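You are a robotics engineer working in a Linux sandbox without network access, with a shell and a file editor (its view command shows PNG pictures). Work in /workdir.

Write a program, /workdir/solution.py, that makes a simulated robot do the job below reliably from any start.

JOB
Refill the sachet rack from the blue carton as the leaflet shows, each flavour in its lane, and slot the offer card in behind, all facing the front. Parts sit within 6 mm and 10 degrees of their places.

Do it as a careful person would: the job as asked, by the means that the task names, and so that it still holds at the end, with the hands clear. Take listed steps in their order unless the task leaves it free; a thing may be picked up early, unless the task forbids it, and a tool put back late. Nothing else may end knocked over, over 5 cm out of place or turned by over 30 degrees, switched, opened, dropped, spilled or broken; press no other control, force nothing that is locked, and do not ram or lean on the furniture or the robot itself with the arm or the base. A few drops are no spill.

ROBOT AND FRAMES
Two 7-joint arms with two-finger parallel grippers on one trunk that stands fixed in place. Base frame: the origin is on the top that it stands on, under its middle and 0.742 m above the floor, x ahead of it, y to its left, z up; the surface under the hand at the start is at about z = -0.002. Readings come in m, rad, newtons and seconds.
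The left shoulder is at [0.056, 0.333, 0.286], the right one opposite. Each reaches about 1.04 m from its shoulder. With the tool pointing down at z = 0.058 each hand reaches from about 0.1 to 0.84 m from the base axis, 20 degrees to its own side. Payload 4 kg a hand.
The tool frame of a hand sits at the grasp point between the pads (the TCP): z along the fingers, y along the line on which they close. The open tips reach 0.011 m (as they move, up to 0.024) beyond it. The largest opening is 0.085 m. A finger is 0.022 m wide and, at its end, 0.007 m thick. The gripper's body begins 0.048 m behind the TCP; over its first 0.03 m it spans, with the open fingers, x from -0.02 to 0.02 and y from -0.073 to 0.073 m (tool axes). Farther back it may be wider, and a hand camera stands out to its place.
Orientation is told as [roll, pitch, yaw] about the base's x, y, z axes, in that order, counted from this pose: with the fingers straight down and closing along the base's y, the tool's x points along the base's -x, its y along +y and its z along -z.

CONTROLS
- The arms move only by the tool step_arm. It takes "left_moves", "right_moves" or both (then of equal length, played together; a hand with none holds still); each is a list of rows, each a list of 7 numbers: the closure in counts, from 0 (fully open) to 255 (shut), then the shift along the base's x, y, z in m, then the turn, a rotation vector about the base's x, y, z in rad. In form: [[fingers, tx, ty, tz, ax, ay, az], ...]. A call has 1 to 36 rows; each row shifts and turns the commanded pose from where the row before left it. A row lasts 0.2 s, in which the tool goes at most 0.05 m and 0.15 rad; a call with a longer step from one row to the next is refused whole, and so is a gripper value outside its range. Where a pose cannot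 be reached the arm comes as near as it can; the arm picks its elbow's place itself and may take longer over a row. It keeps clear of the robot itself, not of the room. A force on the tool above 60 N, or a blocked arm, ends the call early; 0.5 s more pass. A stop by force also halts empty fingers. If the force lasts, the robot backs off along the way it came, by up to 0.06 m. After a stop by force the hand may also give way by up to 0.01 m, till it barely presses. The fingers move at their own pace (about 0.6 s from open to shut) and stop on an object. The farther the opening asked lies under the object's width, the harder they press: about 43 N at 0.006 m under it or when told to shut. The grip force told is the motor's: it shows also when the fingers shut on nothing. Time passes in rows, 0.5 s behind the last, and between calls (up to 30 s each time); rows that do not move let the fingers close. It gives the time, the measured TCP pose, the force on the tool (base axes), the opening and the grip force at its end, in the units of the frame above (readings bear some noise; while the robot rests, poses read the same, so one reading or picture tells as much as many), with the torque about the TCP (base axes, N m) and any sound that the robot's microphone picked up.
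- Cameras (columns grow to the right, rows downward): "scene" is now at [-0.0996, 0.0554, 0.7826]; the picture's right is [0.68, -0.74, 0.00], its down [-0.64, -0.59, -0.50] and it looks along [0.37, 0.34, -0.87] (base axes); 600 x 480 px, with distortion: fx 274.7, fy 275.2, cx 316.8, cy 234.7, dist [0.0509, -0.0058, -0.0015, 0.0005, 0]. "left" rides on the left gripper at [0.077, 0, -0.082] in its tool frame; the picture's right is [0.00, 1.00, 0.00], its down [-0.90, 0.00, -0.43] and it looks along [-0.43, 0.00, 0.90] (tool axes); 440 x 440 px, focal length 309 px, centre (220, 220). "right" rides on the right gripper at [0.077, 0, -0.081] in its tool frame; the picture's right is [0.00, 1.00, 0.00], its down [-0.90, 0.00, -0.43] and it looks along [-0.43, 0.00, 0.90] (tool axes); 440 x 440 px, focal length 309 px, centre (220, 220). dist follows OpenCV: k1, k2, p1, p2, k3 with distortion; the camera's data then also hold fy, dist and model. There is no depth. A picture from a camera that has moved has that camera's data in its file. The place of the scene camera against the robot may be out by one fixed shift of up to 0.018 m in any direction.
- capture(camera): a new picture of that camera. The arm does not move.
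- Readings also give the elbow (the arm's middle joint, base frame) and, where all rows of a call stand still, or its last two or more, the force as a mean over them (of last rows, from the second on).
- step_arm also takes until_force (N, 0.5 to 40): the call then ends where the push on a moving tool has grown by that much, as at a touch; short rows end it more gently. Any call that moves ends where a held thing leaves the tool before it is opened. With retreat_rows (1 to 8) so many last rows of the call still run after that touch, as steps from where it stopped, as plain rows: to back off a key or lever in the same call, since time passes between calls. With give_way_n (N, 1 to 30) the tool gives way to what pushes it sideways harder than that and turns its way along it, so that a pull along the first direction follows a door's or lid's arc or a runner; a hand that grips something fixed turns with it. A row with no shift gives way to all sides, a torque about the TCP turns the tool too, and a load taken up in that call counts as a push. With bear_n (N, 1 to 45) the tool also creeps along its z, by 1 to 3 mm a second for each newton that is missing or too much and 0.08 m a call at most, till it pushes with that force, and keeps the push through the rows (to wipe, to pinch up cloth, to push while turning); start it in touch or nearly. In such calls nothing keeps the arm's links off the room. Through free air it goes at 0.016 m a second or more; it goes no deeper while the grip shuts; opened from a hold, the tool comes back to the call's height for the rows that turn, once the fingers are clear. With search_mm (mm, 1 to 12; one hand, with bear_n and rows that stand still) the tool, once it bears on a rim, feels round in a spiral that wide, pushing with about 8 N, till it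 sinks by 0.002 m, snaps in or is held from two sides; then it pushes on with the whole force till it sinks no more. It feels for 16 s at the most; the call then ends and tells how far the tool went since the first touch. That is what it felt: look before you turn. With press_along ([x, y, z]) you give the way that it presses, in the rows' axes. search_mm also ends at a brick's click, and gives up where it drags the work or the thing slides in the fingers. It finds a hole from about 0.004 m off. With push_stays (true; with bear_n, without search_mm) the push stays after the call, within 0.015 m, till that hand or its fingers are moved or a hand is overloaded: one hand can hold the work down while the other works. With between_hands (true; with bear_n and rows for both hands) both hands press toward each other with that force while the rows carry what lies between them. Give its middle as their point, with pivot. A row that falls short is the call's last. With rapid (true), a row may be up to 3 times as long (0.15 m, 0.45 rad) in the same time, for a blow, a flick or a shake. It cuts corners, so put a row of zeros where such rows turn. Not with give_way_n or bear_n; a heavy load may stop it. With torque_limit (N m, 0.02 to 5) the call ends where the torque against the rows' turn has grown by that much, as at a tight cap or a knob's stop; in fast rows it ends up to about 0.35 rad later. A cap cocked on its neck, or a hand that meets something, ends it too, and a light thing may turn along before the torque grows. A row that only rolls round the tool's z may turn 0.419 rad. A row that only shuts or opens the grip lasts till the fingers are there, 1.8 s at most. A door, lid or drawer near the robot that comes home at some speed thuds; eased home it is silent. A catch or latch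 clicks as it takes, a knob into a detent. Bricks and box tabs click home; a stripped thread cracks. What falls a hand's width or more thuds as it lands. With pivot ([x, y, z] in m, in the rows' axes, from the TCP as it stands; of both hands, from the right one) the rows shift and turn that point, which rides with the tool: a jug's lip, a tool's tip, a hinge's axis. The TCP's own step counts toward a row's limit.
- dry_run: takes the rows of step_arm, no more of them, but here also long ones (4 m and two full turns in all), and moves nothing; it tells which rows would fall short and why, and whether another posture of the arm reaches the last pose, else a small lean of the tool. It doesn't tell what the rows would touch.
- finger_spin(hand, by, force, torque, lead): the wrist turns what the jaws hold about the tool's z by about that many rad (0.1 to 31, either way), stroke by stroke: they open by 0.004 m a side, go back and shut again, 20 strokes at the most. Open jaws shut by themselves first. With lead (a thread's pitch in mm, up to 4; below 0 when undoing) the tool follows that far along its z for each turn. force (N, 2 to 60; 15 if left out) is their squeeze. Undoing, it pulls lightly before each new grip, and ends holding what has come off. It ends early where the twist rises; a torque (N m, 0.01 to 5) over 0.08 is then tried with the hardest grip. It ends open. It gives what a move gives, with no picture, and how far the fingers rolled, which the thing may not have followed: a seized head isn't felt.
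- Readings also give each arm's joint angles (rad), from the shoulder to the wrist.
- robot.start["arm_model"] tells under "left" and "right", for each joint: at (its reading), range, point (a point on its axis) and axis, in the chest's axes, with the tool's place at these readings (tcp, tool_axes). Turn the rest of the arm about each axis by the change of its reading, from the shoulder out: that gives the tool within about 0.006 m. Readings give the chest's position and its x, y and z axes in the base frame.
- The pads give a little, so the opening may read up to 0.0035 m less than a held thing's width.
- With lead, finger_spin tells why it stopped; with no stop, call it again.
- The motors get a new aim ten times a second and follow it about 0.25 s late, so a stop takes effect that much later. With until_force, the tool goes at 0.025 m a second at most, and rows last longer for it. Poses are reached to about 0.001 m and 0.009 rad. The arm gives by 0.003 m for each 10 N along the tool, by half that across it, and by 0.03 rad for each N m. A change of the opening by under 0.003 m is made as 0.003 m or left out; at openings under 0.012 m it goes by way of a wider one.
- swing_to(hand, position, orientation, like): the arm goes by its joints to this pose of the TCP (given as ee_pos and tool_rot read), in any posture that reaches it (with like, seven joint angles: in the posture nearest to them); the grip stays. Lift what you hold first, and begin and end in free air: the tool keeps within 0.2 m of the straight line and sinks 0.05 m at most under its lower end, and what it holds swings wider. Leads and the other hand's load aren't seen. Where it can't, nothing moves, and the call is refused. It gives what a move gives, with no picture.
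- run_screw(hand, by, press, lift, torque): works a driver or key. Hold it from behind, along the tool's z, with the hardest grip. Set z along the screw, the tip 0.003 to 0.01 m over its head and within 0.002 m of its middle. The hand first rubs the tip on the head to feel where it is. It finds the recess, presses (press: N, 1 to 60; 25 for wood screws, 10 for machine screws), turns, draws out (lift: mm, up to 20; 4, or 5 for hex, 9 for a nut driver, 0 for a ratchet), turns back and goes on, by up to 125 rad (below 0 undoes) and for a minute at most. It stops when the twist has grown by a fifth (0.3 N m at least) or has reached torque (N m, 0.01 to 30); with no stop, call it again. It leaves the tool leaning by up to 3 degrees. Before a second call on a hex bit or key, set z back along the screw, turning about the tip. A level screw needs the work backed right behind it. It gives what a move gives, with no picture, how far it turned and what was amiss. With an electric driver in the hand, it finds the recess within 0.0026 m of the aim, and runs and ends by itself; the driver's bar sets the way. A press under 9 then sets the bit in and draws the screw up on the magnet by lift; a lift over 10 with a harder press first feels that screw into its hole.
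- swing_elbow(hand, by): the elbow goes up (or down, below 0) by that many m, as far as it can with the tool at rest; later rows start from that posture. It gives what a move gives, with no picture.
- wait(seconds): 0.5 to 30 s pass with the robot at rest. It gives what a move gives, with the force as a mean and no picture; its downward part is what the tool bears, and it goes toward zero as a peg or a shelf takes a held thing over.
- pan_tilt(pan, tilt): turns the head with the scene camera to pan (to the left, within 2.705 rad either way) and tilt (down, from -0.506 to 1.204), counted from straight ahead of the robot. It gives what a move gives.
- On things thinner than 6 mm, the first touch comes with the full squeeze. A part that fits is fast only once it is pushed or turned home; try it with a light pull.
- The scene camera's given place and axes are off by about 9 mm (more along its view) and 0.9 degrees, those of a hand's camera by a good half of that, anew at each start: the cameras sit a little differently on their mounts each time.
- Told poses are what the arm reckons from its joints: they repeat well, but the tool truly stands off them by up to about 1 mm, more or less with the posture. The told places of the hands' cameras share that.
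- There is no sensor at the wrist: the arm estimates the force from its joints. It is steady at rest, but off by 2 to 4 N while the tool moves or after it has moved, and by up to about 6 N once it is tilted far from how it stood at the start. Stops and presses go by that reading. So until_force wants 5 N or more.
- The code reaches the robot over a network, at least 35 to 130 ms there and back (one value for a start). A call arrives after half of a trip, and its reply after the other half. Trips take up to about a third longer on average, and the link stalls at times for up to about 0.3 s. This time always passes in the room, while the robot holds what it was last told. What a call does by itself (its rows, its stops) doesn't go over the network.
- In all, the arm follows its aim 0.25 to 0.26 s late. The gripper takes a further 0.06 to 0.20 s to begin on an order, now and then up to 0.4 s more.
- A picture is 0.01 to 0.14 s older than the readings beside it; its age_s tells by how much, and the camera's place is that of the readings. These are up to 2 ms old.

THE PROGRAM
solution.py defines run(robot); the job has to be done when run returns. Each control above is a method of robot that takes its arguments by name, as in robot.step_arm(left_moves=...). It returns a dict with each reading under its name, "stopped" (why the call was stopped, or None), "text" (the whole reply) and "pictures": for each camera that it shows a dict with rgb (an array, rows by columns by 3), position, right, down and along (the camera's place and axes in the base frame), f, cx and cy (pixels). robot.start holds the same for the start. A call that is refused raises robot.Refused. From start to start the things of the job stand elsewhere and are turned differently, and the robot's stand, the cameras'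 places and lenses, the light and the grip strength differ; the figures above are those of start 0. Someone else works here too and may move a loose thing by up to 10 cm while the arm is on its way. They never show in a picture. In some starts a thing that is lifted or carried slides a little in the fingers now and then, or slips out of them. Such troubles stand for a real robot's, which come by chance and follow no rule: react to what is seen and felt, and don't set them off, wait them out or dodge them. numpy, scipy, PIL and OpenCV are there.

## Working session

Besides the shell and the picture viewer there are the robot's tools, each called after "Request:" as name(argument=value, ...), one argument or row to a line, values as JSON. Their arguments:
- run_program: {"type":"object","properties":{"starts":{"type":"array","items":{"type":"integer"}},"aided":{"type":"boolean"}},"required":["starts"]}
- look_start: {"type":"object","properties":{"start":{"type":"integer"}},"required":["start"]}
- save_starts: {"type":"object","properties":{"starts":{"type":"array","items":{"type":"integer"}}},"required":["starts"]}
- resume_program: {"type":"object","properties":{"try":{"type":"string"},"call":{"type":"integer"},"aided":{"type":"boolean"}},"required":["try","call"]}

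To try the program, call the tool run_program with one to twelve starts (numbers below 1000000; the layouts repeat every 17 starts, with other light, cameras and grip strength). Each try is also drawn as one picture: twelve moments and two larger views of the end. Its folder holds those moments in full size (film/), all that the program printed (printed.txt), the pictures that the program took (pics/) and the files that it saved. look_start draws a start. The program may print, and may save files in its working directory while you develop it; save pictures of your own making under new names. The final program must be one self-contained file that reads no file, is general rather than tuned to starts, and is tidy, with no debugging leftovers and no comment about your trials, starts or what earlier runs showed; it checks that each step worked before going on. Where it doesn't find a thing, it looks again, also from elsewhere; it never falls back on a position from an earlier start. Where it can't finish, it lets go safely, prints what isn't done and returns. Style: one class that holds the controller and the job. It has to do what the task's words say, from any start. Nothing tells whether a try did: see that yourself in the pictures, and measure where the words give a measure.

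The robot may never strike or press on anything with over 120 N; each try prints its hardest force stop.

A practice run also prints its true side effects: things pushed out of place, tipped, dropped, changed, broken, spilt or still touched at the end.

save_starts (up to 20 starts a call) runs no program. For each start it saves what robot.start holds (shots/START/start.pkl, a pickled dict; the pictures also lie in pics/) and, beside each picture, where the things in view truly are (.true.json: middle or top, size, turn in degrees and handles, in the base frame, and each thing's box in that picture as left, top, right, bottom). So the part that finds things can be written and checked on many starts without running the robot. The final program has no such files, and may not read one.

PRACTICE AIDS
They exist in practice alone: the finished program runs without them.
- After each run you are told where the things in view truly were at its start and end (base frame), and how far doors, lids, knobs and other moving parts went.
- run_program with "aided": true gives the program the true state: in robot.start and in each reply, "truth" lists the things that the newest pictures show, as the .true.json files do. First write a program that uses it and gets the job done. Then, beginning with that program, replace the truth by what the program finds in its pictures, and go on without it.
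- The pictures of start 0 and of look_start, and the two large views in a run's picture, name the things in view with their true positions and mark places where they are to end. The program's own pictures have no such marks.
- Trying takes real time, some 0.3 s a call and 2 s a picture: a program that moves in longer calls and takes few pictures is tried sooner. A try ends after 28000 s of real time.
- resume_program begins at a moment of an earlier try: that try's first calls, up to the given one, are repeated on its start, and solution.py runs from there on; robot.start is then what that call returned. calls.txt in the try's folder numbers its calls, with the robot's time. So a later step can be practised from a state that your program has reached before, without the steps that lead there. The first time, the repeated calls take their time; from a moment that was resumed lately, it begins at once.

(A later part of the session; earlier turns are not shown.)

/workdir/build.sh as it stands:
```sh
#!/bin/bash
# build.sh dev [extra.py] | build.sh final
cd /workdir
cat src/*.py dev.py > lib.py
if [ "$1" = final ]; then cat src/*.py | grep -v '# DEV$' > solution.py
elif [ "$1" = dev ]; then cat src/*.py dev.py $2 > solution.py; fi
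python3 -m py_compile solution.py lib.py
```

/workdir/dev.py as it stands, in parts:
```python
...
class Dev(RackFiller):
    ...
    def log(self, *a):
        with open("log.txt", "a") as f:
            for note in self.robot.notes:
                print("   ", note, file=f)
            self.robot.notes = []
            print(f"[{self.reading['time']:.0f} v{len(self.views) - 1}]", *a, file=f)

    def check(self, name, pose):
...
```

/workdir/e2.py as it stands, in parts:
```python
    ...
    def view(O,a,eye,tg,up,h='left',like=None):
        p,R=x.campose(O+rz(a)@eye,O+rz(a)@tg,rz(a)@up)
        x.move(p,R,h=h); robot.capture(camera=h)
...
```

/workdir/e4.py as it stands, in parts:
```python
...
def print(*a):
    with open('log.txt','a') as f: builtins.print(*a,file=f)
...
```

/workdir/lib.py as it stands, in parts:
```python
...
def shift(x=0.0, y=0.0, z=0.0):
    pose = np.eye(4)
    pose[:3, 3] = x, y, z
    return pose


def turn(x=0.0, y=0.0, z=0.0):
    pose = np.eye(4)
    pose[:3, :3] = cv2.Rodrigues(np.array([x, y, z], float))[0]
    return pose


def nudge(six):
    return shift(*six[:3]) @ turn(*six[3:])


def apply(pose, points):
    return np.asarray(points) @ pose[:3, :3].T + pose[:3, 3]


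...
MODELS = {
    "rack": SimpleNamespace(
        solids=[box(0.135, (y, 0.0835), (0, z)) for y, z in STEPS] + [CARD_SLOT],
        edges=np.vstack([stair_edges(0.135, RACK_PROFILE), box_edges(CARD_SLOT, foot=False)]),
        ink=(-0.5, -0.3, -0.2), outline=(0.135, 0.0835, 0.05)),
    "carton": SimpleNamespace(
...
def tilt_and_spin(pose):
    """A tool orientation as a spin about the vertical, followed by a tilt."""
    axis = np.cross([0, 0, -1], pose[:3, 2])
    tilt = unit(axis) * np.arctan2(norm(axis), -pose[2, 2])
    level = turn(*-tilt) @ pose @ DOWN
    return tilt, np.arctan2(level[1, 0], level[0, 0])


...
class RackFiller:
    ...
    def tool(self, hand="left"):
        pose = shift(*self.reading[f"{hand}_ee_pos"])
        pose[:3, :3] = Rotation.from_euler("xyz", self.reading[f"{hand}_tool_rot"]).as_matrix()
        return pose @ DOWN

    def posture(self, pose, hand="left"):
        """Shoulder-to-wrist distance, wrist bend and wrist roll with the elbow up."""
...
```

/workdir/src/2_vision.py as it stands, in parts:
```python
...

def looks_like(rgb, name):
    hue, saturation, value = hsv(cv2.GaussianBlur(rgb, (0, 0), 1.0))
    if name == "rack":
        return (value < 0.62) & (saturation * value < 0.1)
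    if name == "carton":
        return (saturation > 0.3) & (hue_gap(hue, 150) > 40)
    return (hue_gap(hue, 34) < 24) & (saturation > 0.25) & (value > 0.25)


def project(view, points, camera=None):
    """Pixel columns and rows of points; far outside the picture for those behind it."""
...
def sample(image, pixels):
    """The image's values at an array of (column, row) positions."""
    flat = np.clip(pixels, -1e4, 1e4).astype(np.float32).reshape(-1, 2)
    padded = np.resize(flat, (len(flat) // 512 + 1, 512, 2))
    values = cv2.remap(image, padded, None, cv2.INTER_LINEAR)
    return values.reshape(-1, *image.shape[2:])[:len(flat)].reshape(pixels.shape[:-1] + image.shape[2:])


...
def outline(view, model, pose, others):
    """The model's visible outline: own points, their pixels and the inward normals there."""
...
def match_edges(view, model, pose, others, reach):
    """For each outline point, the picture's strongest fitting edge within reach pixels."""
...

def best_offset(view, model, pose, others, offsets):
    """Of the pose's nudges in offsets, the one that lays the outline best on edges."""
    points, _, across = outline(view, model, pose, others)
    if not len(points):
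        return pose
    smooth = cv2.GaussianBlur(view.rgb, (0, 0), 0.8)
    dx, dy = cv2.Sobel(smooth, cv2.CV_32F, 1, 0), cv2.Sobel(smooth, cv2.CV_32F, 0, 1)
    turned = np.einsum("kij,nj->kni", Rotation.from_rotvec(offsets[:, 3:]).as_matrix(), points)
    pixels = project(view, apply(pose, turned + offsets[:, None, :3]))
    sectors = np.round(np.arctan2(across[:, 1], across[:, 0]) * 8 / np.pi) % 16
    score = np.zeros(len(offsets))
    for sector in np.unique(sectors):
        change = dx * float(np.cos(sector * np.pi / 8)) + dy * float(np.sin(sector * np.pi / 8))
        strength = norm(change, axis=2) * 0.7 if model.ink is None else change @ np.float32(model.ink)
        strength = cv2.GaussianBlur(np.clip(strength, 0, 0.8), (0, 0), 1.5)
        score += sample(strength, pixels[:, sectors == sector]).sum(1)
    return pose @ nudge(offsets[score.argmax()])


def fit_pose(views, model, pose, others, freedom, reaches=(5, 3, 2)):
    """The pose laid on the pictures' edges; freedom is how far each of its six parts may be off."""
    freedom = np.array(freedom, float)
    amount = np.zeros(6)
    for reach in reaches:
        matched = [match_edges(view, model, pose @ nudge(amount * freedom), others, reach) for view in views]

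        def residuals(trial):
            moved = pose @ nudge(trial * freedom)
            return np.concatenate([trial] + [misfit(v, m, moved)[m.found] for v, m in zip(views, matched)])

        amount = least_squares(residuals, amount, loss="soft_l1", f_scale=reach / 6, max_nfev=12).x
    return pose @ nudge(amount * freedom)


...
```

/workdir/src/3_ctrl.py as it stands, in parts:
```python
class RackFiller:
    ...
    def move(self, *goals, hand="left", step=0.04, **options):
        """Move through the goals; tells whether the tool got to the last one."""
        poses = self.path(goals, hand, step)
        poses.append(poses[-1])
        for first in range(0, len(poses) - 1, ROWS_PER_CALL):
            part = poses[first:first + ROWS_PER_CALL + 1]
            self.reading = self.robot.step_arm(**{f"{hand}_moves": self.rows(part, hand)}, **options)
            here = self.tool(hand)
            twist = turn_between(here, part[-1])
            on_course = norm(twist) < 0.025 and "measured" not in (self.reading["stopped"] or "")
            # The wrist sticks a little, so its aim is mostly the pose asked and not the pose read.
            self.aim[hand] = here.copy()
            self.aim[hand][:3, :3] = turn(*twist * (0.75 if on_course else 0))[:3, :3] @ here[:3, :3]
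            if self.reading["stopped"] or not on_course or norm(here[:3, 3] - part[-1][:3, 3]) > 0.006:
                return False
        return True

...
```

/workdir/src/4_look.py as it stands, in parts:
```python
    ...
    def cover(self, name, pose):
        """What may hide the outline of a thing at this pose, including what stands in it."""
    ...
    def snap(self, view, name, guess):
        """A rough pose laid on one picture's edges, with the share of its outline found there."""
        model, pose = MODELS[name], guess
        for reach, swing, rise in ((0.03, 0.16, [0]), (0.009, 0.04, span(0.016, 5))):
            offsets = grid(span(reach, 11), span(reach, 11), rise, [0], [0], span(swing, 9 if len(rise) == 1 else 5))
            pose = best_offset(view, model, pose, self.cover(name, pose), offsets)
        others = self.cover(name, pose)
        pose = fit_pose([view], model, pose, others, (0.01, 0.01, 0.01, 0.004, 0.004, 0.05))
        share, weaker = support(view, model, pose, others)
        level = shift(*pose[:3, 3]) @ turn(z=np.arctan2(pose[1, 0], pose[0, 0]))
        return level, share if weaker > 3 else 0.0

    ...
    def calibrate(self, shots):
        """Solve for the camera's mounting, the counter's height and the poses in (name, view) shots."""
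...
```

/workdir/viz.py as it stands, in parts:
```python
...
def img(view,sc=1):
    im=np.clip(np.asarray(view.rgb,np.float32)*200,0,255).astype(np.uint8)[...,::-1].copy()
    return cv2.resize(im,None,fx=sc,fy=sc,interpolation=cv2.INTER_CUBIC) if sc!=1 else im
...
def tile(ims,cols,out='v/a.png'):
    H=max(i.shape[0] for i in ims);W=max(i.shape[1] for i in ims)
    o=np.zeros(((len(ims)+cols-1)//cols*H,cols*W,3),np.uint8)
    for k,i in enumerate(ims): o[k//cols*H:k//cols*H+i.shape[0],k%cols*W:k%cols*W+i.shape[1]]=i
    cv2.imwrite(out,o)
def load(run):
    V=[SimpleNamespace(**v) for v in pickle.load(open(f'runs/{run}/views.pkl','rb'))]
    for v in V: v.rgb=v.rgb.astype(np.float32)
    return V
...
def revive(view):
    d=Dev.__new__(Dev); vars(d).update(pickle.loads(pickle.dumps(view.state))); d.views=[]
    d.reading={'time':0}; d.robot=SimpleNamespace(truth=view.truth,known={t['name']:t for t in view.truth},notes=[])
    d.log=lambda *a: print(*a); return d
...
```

View /workdir/v/a.png

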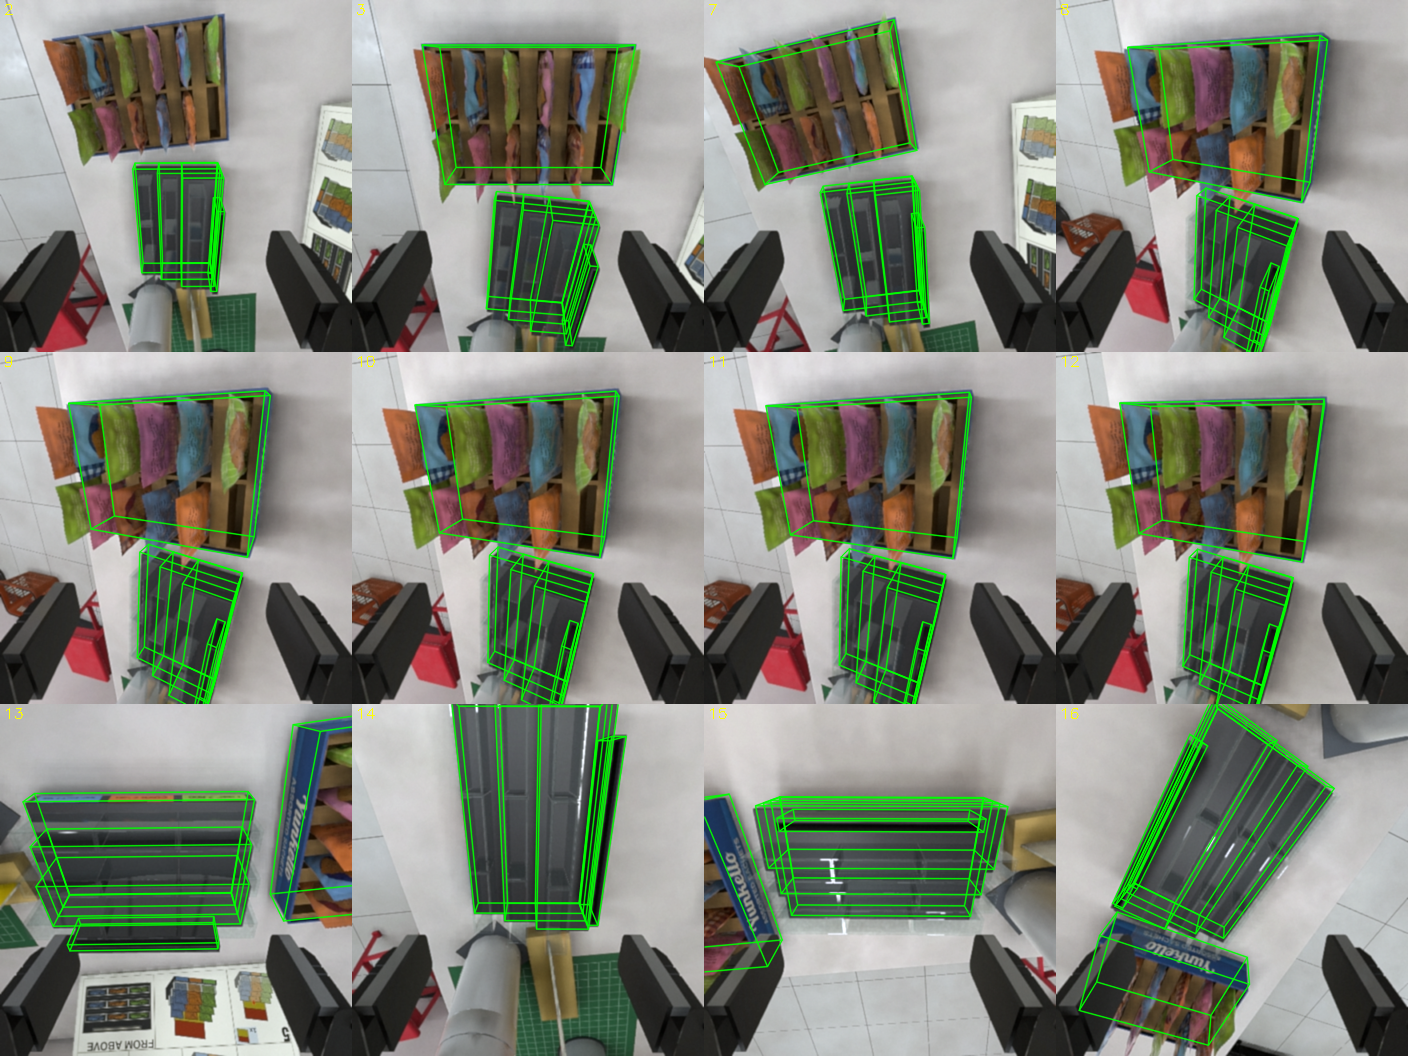

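```bash
cd /workdir && sed -n 16,34p runs/006_start9/calls.txt | cut -c1-260; python3 - <<'EOF'
from viz import *
V=load('006_start9'); d=revive(V[8])
for v in V[7:]:
    print(np.round(v.tool[:3,3],3),[np.round(x,2) for x in tilt_and_spin(v.tool)],np.round(d.posture(v.tool),3))
EOF
```

```text
16 37.5 s capture
17 40.3 s step_arm
18 40.4 s capture
19 41.5 s step_arm
20 41.6 s capture
21 43.0 s step_arm
22 43.1 s capture
23 44.4 s step_arm
24 44.5 s capture
25 45.5 s step_arm
26 45.6 s capture
27 50.2 s step_arm
28 50.3 s capture
29 54.4 s step_arm
30 54.5 s capture
31 58.3 s step_arm
32 58.4 s capture
33 61.2 s step_arm
34 61.4 s capture
[0.43  0.615 0.343] [array([ 0.04, -0.12,  0.  ]), -2.42] [ 0.565  1.329 -0.031]
[0.516 0.616 0.26 ] [array([0.27, 0.35, 0.  ]), -2.22] [ 0.648  1.638 -0.589]
[0.51  0.621 0.26 ] [array([0.26, 0.31, 0.  ]), -2.23] [ 0.639  1.586 -0.573]
[0.504 0.626 0.26 ] [array([0.25, 0.28, 0.  ]), -2.24] [ 0.63   1.534 -0.547]
[0.5   0.629 0.26 ] [array([0.24, 0.26, 0.  ]), -2.24] [ 0.625  1.509 -0.538]
[0.499 0.631 0.261] [array([0.24, 0.25, 0.  ]), -2.2] [ 0.622  1.492 -0.573]
[0.227 0.553 0.251] [array([-0.13, -0.15, -0.  ]), -0.75] [ 0.394  1.128 -1.151]
[0.265 0.462 0.27 ] [array([-0.,  0.,  0.]), -2.32] [ 0.382  1.166 -0.255]
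[0.303 0.428 0.26 ] [array([ 0.01, -0.  ,  0.  ]), 2.39] [0.386 1.119 1.12 ]
[0.245 0.44  0.27 ] [array([ 0., -0.,  0.]), 1.36] [0.364 1.176 2.303]
```

```bash
cd /workdir && python3 - <<'EOF'
p='src/3_ctrl.py'; s=open(p).read()
s=s.replace('''> 0.006:
                return False''','''> 0.006:
                self.log("short", np.round(part[-1][:3, 3] - here[:3, 3], 3), np.round(twist, 2), self.reading[f"{hand}_joint angles"], "" if self.reading["stopped"] else [t for t in self.reading["text"].splitlines() if not t.startswith(("left", "right", "time", "chest", "head", "truth"))])  # DEV
                return False''')
open(p,'w').write(s)
EOF
./build.sh dev
```

```text
(no output)
```

Request:
run_program(
  starts=[9],
  aided=true,
)

```text
start 9: the program ran to its end; ended at 61 s after 34 calls; force stops 0; side effects: none; picture: runs/007_start9/film.png
truly, at the start (base frame, m): sachet rack middle [0.267, 0.464, 0.059], turned -133.0 degrees; corn cracker sachet middle [0.369, 0.791, 0.063], turned -126.0 degrees; lime biscuit sachet middle [0.318, 0.721, 0.063], turned -126.0 degrees; sea salt cracker sachet middle [0.401, 0.767, 0.063], turned 54.0 degrees; lime biscuit sachet middle [0.433, 0.743, 0.063], turned -126.0 degrees; corn cracker sachet middle [0.382, 0.674, 0.063], turned 54.0 degrees; sea salt cracker sachet middle [0.415, 0.65, 0.063], turned -126.0 degrees; sea salt cracker sachet middle [0.498, 0.696, 0.063], turned -126.0 degrees; corn cracker sachet middle [0.447, 0.627, 0.063], turned -126.0 degrees; lime biscuit sachet middle [0.53, 0.672, 0.063], turned 54.0 degrees; offer card middle [0.116, 0.233, 0.104], turned -124.0 degrees; plum cracker sachet middle [0.35, 0.698, 0.063], turned -126.0 degrees; sachet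 rack leaflet middle [0.575, 0.245, 0.13], turned -128.0 degrees; plum cracker sachet middle [0.466, 0.72, 0.063], turned -126.0 degrees; blue refill carton middle [0.424, 0.697, 0.029], turned -126.0 degrees
truly, at the end (base frame, m): sachet rack middle [0.267, 0.464, 0.059], turned -133.0 degrees; corn cracker sachet middle [0.369, 0.791, 0.063], turned -126.0 degrees; lime biscuit sachet middle [0.318, 0.721, 0.063], turned -126.0 degrees; sea salt cracker sachet middle [0.401, 0.767, 0.063], turned 54.0 degrees; lime biscuit sachet middle [0.433, 0.743, 0.063], turned -126.0 degrees; corn cracker sachet middle [0.382, 0.674, 0.063], turned 54.0 degrees; sea salt cracker sachet middle [0.415, 0.65, 0.063], turned -126.0 degrees; sea salt cracker sachet middle [0.498, 0.696, 0.063], turned -126.0 degrees; corn cracker sachet middle [0.447, 0.627, 0.063], turned -126.0 degrees; lime biscuit sachet middle [0.53, 0.672, 0.063], turned 54.0 degrees; offer card middle [0.116, 0.233, 0.104], turned -124.0 degrees; plum cracker sachet middle [0.35, 0.698, 0.063], turned -126.0 degrees; card holder middle [0.115, 0.234, 0.013], turned -124.0 degrees; blue refill carton middle [0.424, 0.697, 0.029], turned -126.0 degrees; plum cracker sachet middle [0.466, 0.72, 0.063], turned -126.0 degrees; sachet rack leaflet middle [0.575, 0.245, 0.13], turned -128.0 degrees
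```

```bash
cd /workdir && grep short runs/007_start9/log.txt | cut -c1-600
```

```text
[4 v-1] short [-0.055 -0.063  0.002] [ 0.   -0.    2.83] [0.206, 0.819, -1.84, 1.136, 0.918, 2.049, 3.06] []
[38 v6] short [-0.014  0.066 -0.038] [-0.05  0.1   0.19] [-3.063, -0.7, -1.55, 1.396, -0.806, 1.662, 0.635] []
[40 v7] short [ 0.014  0.001 -0.012] [0.04 0.07 0.03] [-3.06, -1.143, -1.468, 0.997, -0.817, 1.813, 0.194] []
[42 v8] short [-0.064  0.057 -0.023] [-0.16 -0.2   0.03] [-3.06, -1.133, -1.47, 1.019, -0.822, 1.799, 0.209] []
[43 v9] short [-0.11   0.09  -0.023] [-0.34 -0.42  0.04] [-3.058, -1.124, -1.471, 1.044, -0.827, 1.782, 0.232] []
[44 v10] short [-0.188  0.147 -0.013] [-0.54 -0.68  0.03] [-3.058, -1.115, -1.473, 1.065, -0.833, 1.77, 0.244] []
[45 v11] short [-0.12   0.098  0.017] [ 0.02 -0.4   1.55] [-3.058, -1.124, -1.436, 1.086, -0.864, 1.773, 0.236] []
```

```bash
cd /workdir && cat > t3.py <<'EOF'
from viz import *
V=load('007_start9'); d=revive(V[16])
shots=[('carton',v) for v in V[8:13]]+[('rack',v) for v in V[13:17]]
ims=[]
for n,v in shots:
    p,sh=d.snap(v,n,d.things[n]); print(n,round(sh,2),d.check(n,p))
    im=img(v,1.5); m=match_edges(v,MODELS[n],p,d.cover(n,p),3)
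    for q,f in zip(m.pixels,m.found): cv2.circle(im,tuple(((q+.5)*1.5).astype(int)),2,(0,255,0) if f else (0,0,255),-1)
    ims.append(im)
tile([ims[i] for i in (0,2,5,8)],2)
EOF
python3 t3.py
```

```text
carton 0.68 err [  2.1 -19.4   6.2] yaw 0.32
carton 0.7 err [  2.  -18.2   6. ] yaw 0.29
carton 0.71 err [  2.2 -17.8   6.4] yaw 0.30
carton 0.8 err [2.3 1.6 5.8] yaw 0.29
carton 0.93 err [2.6 1.8 6.1] yaw 0.25
rack 0.65 err [-3.3 13.8 -3.5] yaw 0.18
rack 0.95 err [2.2 0.2 4.9] yaw 0.09
rack 0.77 err [-0.4 -3.   5.2] yaw 0.12
rack 0.96 err [-2.8 -1.3  5.6] yaw 0.05
```

View /workdir/v/a.png

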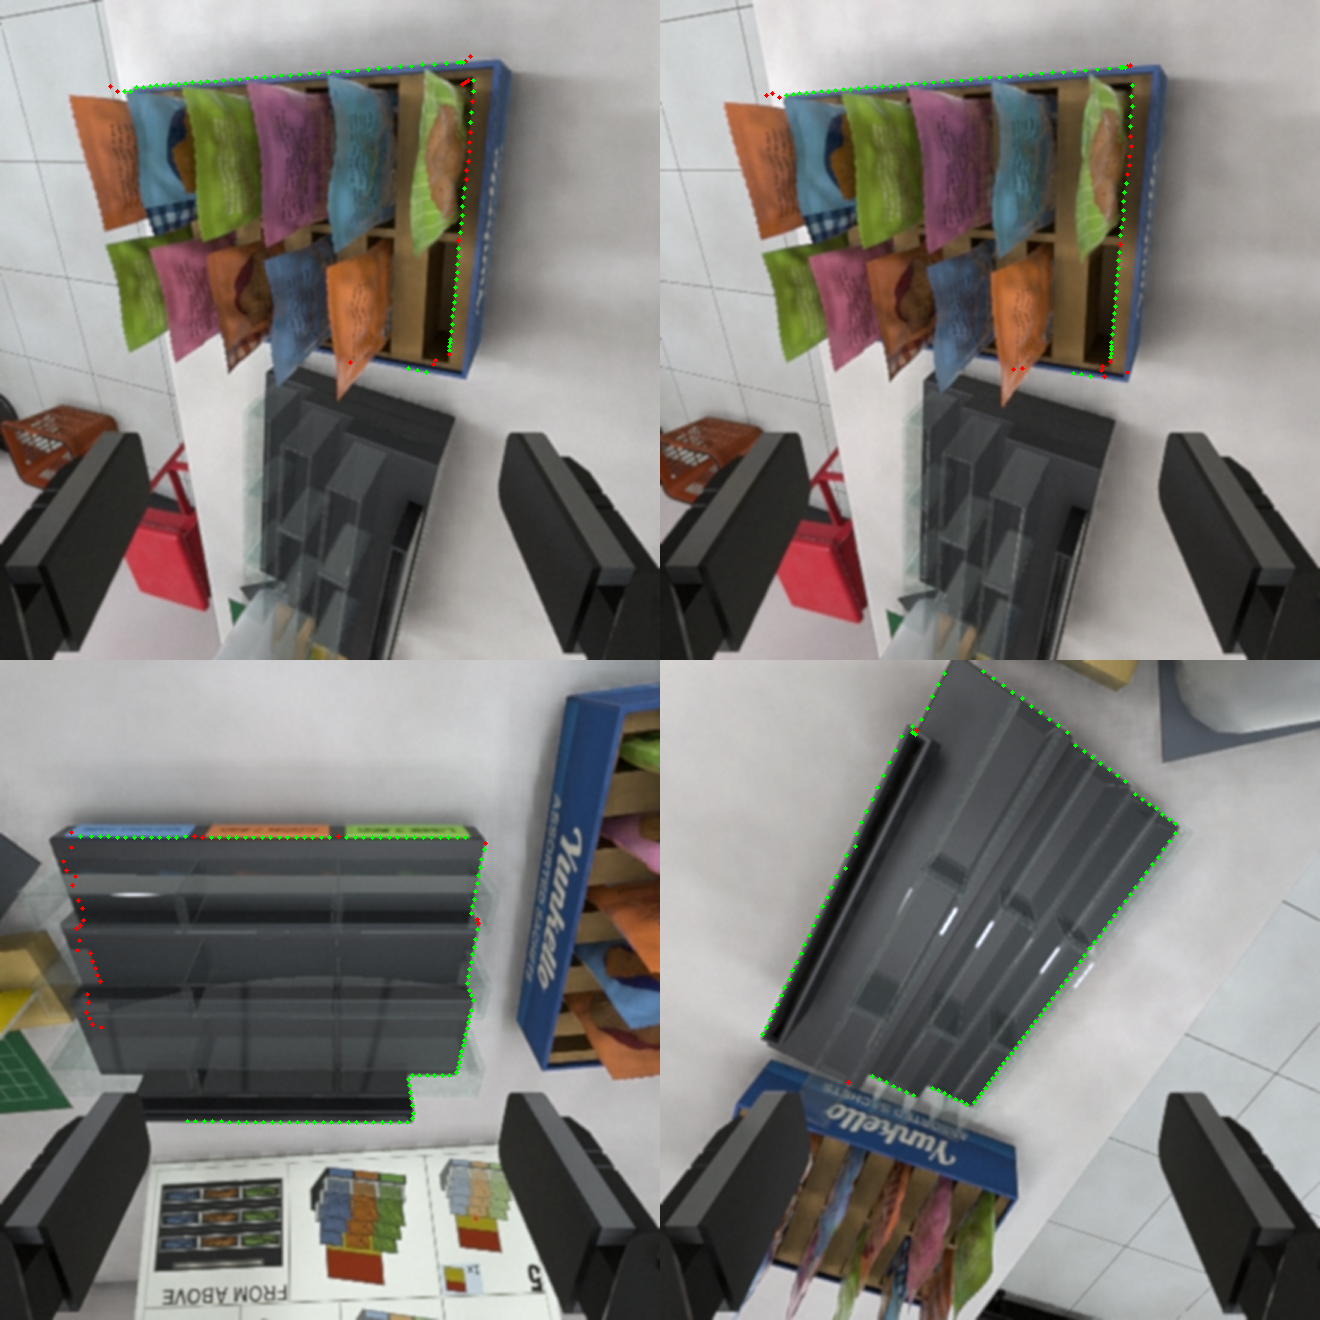

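```bash
cd /workdir && python3 - <<'EOF'
p='src/2_vision.py'; s=open(p).read()
a=s.index('def best_offset'); b=s.index('def fit_pose')
s=s[:a]+'''def best_offset(view, model, pose, others, mask, offsets):
    """Of the pose's nudges in offsets, the one that lays the outline best on a mask's border."""
    points, _, across = outline(view, model, pose, others)
    if not len(points):
        return pose
    smooth = cv2.GaussianBlur(mask.astype(np.float32), (0, 0), 1.0)
    dx, dy = cv2.Sobel(smooth, cv2.CV_32F, 1, 0), cv2.Sobel(smooth, cv2.CV_32F, 0, 1)
    turned = np.einsum("kij,nj->kni", Rotation.from_rotvec(offsets[:, 3:]).as_matrix(), points)
    pixels = project(view, apply(pose, turned + offsets[:, None, :3]))
    sectors = np.round(np.arctan2(across[:, 1], across[:, 0]) * 8 / np.pi) % 16
    score = np.zeros(len(offsets))
    for sector in np.unique(sectors):
        rise = dx * float(np.cos(sector * np.pi / 8)) + dy * float(np.sin(sector * np.pi / 8))
        score += sample(cv2.GaussianBlur(np.maximum(rise, 0), (0, 0), 1.5), pixels[:, sectors == sector]).sum(1)
    return pose @ nudge(offsets[score.argmax()])


'''+s[b:]
s=s.replace('''def looks_like(rgb, name):''','''def covered(rgb):
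    """From 0 where the pale counter shows to 1 where something dark or coloured does."""
    return np.clip((0.62 - 2.5 * rgb.min(-1) + 1.5 * rgb.max(-1)) / 0.3, 0, 1)


def looks_like(rgb, name):''')
open(p,'w').write(s)
p='src/4_look.py'; s=open(p).read()
s=s.replace('''        model, pose = MODELS[name], guess
''','''        model, pose = MODELS[name], guess
        mask = looks_like(view.rgb, name) if name == "holder" else covered(view.rgb)
''').replace("self.cover(name, pose), offsets)","self.cover(name, pose), mask, offsets)")
s=s.replace("others, (0.01, 0.01, 0.01, 0.004, 0.004, 0.05))","others, (0.01, 0.01, 0.01, 0.004, 0.004, 0.05), (3, 2))")
open(p,'w').write(s)
EOF
./build.sh lib; cat >> t3.py <<'EOF'
d.calibrate(shots); print(d.mount[:3,3],d.check('rack',d.things['rack']),d.check('carton',d.things['carton']))
EOF
python3 t3.py; python3 -c "
import pickle;s=pickle.load(open('/workdir/shots/0/start.pkl','rb'));print(s['arm_model'])"
```

```text
carton 0.81 err [2.2 2.2 5.1] yaw 0.23
carton 0.8 err [2.1 2.3 5. ] yaw 0.24
carton 0.81 err [2.2 2.  5.5] yaw 0.25
carton 0.8 err [2.3 1.6 5.8] yaw 0.29
carton 0.93 err [2.6 1.8 6.1] yaw 0.26
rack 0.72 err [-0.   2.9  5. ] yaw -0.24
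rack 0.93 err [ 3.1 -0.   4. ] yaw 0.07
rack 0.77 err [-0.4 -3.   5.2] yaw 0.12
rack 0.96 err [-2.8 -1.3  5.6] yaw 0.05
snaps [0.81, 0.8, 0.81, 0.8, 0.93, 0.72, 0.93, 0.77, 0.96]
[ 0.00249715 -0.00062568  0.00351148] err [-0.2  0.2  0.6] yaw 0.46 err [-0.7  0.4  0.6] yaw 0.34
{'left': {'at': [-0.94405, 0.4468, 0.47682, 1.4488, -0.20735, 1.29713, -1.70571], 'range': [[-3.05433, 3.05433], [-2.19911, 2.19911], [-3.05433, 3.05433], [0.03491, 2.53073], [-3.05433, 3.05433], [-2.04204, 2.04204], [-3.05433, 3.05433]], 'point': [[0.06, 0.33, -0.1283], [0.0556, 0.3332, 0.0], [0.1038, 0.4105, 0.1898], [0.1633, 0.483, 0.3782], [0.1961, 0.6806, 0.3204], [0.2099, 0.7816, 0.2916], [0.21, 0.7814, 0.1242]], 'axis': [[0.0, 0.0, -1.0], [-0.8099, 0.5865, 0.0], [0.2535, 0.35, 0.9018], [-0.9624, 0.1859, 0.1983], [0.1283, 0.9539, -0.2714], [-0.9911, 0.1334, 0.0001], [-0.0003, -0.0011, -1.0]], 'slides': [False, False, False, False, False, False, False], 'tcp': [0.21, 0.7813, -0.0179], 'tool_axes': [[-1.0, -0.0011, 0.0003], [-0.0011, 1.0, -0.0011], [-0.0003, -0.0011, -1.0]]}, 'right': {'at': [0.87511, 0.42935, 0.00384, 1.17059, -0.00157, 1.5413, 2.26928], 'range': [[-3.05433, 3.05433], [-2.19911, 2.19911], [-3.05433, 3.05433], [0.03491, 2.53073], [-3.05433, 3.05433], [-2.04204, 2.04204], [-3.05433, 3.05433]], 'point': [[0.06, -0.33, -0.1283], [0.0641, -0.3334, 0.0], [0.1252, -0.2703, 0.1913], [0.1764, -0.1989, 0.3826], [0.3056, -0.0354, 0.3765], [0.3736, 0.0458, 0.3734], [0.3735, 0.0459, 0.2059]], 'axis': [[0.0, 0.0, 1.0], [-0.7677, 0.6409, 0.0], [-0.2668, -0.3196, -0.9092], [-0.7654, 0.6435, -0.0016], [-0.6433, -0.7651, 0.0292], [-0.7654, 0.6436, -0.0001], [-0.0003, -0.0002, 1.0]], 'slides': [False, False, False, False, False, False, False], 'tcp': [0.3736, 0.046, 0.0639], 'tool_axes': [[-1.0,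 0.0006, -0.0003], [0.0006, 1.0, 0.0002], [0.0003, 0.0002, -1.0]]}}
```

```bash
cd /workdir && python3 - <<'EOF'
from viz import *
for k in range(17):
    T={}
    for c in ('scene','left','right'):
        try: j=json.load(open(f'shots/{k}/pics/000_{c}.true.json'))
        except: continue
        for t in (j['things'] if isinstance(j,dict) else j): T[t['name']]=t
    P=lambda n: shift(*T[n]['centre'][:2],0)@turn(z=np.radians(T[n]['yaw']))
    R=inv(P('sachet rack')); o=[]
    for n in ('blue refill carton','sachet rack leaflet','offer card'):
        if n in T:
            q=R@P(n); o.append(f"{q[:2,3].round(3)} {np.degrees(np.arctan2(q[1,0],q[0,0])):.0f}")
    print(k,*o,'Lsh',apply(R,[.06,.33,0])[:2].round(2),'mast',apply(R,[0,0,0])[:2].round(2),'Rsh',apply(R,[.06,-.33,0])[:2].round(2),sep=' | ')
EOF
ls runs/005_start4/pics/*.png runs/005_start5/pics/*.png | tr '\n' ' '
```

```text
0 | [-0.254 -0.011] -6 | [0.045 0.336] -1 | [ 0.329 -0.043] -10 | Lsh | [ 0.21 -0.19] | mast | [ 0.52 -0.07] | Rsh | [0.77 0.16]
1 | [-0.25  -0.032] 6 | [-0.096  0.365] 27 | [0.304 0.07 ] 15 | Lsh | [ 0.26 -0.07] | mast | [0.52 0.14] | Rsh | [0.7  0.42]
2 | [-0.27  -0.056] -1 | [0.049 0.316] 5 | [ 0.286 -0.002] 15 | Lsh | [ 0.22 -0.2 ] | mast | [ 0.53 -0.06] | Rsh | [0.76 0.18]
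3 | [-0.275  0.027] -10 | [0.178 0.324] 10 | [ 0.315 -0.022] -30 | Lsh | [ 0.31 -0.22] | mast | [ 0.58 -0.01] | Rsh | [0.75 0.27]
4 | [-0.276  0.033] -9 | [0.104 0.346] -18 | [ 0.293 -0.067] -18 | Lsh | [ 0.2  -0.17] | mast | [ 0.49 -0.  ] | Rsh | [0.7  0.26]
5 | [-0.249 -0.06 ] 5 | [0.094 0.349] 20 | [ 0.344 -0.024] 19 | Lsh | [ 0.23 -0.16] | mast | [0.53 0.01] | Rsh | [0.74 0.27]
6 | [-0.266 -0.051] -1 | [-0.015  0.317] 11 | [ 0.28  -0.012] 13 | Lsh | [ 0.21 -0.17] | mast | [0.48 0.03] | Rsh | [0.67 0.31]
7 | [-0.302 -0.02 ] -5 | [0.074 0.286] -7 | [ 0.273 -0.056] -19 | Lsh | [ 0.15 -0.2 ] | mast | [ 0.47 -0.1 ] | Rsh | [0.74 0.1 ]
8 | [-0.227 -0.16 ] 25 | [-0.096  0.332] 5 | [0.277 0.125] 15 | Lsh | [ 0.26 -0.07] | mast | [0.47 0.19] | Rsh | [0.57 0.51]
9 | [-0.277 -0.044] 7 | [-0.05   0.375] 5 | [0.272 0.047] 9 | Lsh | [ 0.24 -0.06] | mast | [0.52 0.12] | Rsh | [0.72 0.39]
10 | [-0.241 -0.104] 8 | [-0.063  0.272] 26 | [ 0.33  -0.017] 13 | Lsh | [ 0.33 -0.16] | mast | [0.53 0.12] | Rsh | [0.61 0.44]
11 | [-0.255 -0.053] -2 | [0.116 0.298] 11 | [ 0.323 -0.036] -21 | Lsh | [ 0.24 -0.18] | mast | [0.5  0.03] | Rsh | [0.67 0.32]
12 | [-0.287  0.058] -13 | [0.006 0.37 ] -19 | [ 0.298 -0.075] -11 | Lsh | [ 0.2  -0.19] | mast | [ 0.48 -0.01] | Rsh | [0.67 0.27]
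13 | [-0.274 -0.024] -8 | [0.023 0.272] -8 | [ 0.269 -0.084] -19 | Lsh | [ 0.23 -0.24] | mast | [ 0.49 -0.04] | Rsh | [0.66 0.25]
14 | [-0.283 -0.076] 3 | [-0.047  0.306] 8 | [ 0.325 -0.029] -28 | Lsh | [ 0.24 -0.18] | mast | [0.49 0.05] | Rsh | [0.64 0.35]
15 | [-0.301 -0.03 ] -7 | [-0.024  0.329] 6 | [ 0.256 -0.115] -11 | Lsh | [ 0.2  -0.22] | mast | [ 0.5  -0.07] | Rsh | [0.72 0.18]
16 | [-0.267  0.031] -10 | [-0.035  0.373] -24 | [ 0.29  -0.049] -6 | Lsh | [ 0.17 -0.19] | mast | [ 0.49 -0.09] | Rsh | [0.76 0.11]
runs/005_start4/pics/000_left.png runs/005_start4/pics/000_right.png runs/005_start4/pics/000_scene.png runs/005_start4/pics/005_left.png runs/005_start4/pics/045_left.png runs/005_start4/pics/046_scene.png runs/005_start4/pics/131_left.png runs/005_start4/pics/138_left.png runs/005_start4/pics/141_left.png runs/005_start4/pics/143_left.png runs/005_start4/pics/146_left.png runs/005_start4/pics/149_left.png runs/005_start5/pics/000_left.png runs/005_start5/pics/000_right.png runs/005_start5/pics/000_scene.png runs/005_start5/pics/005_left.png runs/005_start5/pics/087_left.png runs/005_start5/pics/088_scene.png runs/005_start5/pics/131_left.png 
```

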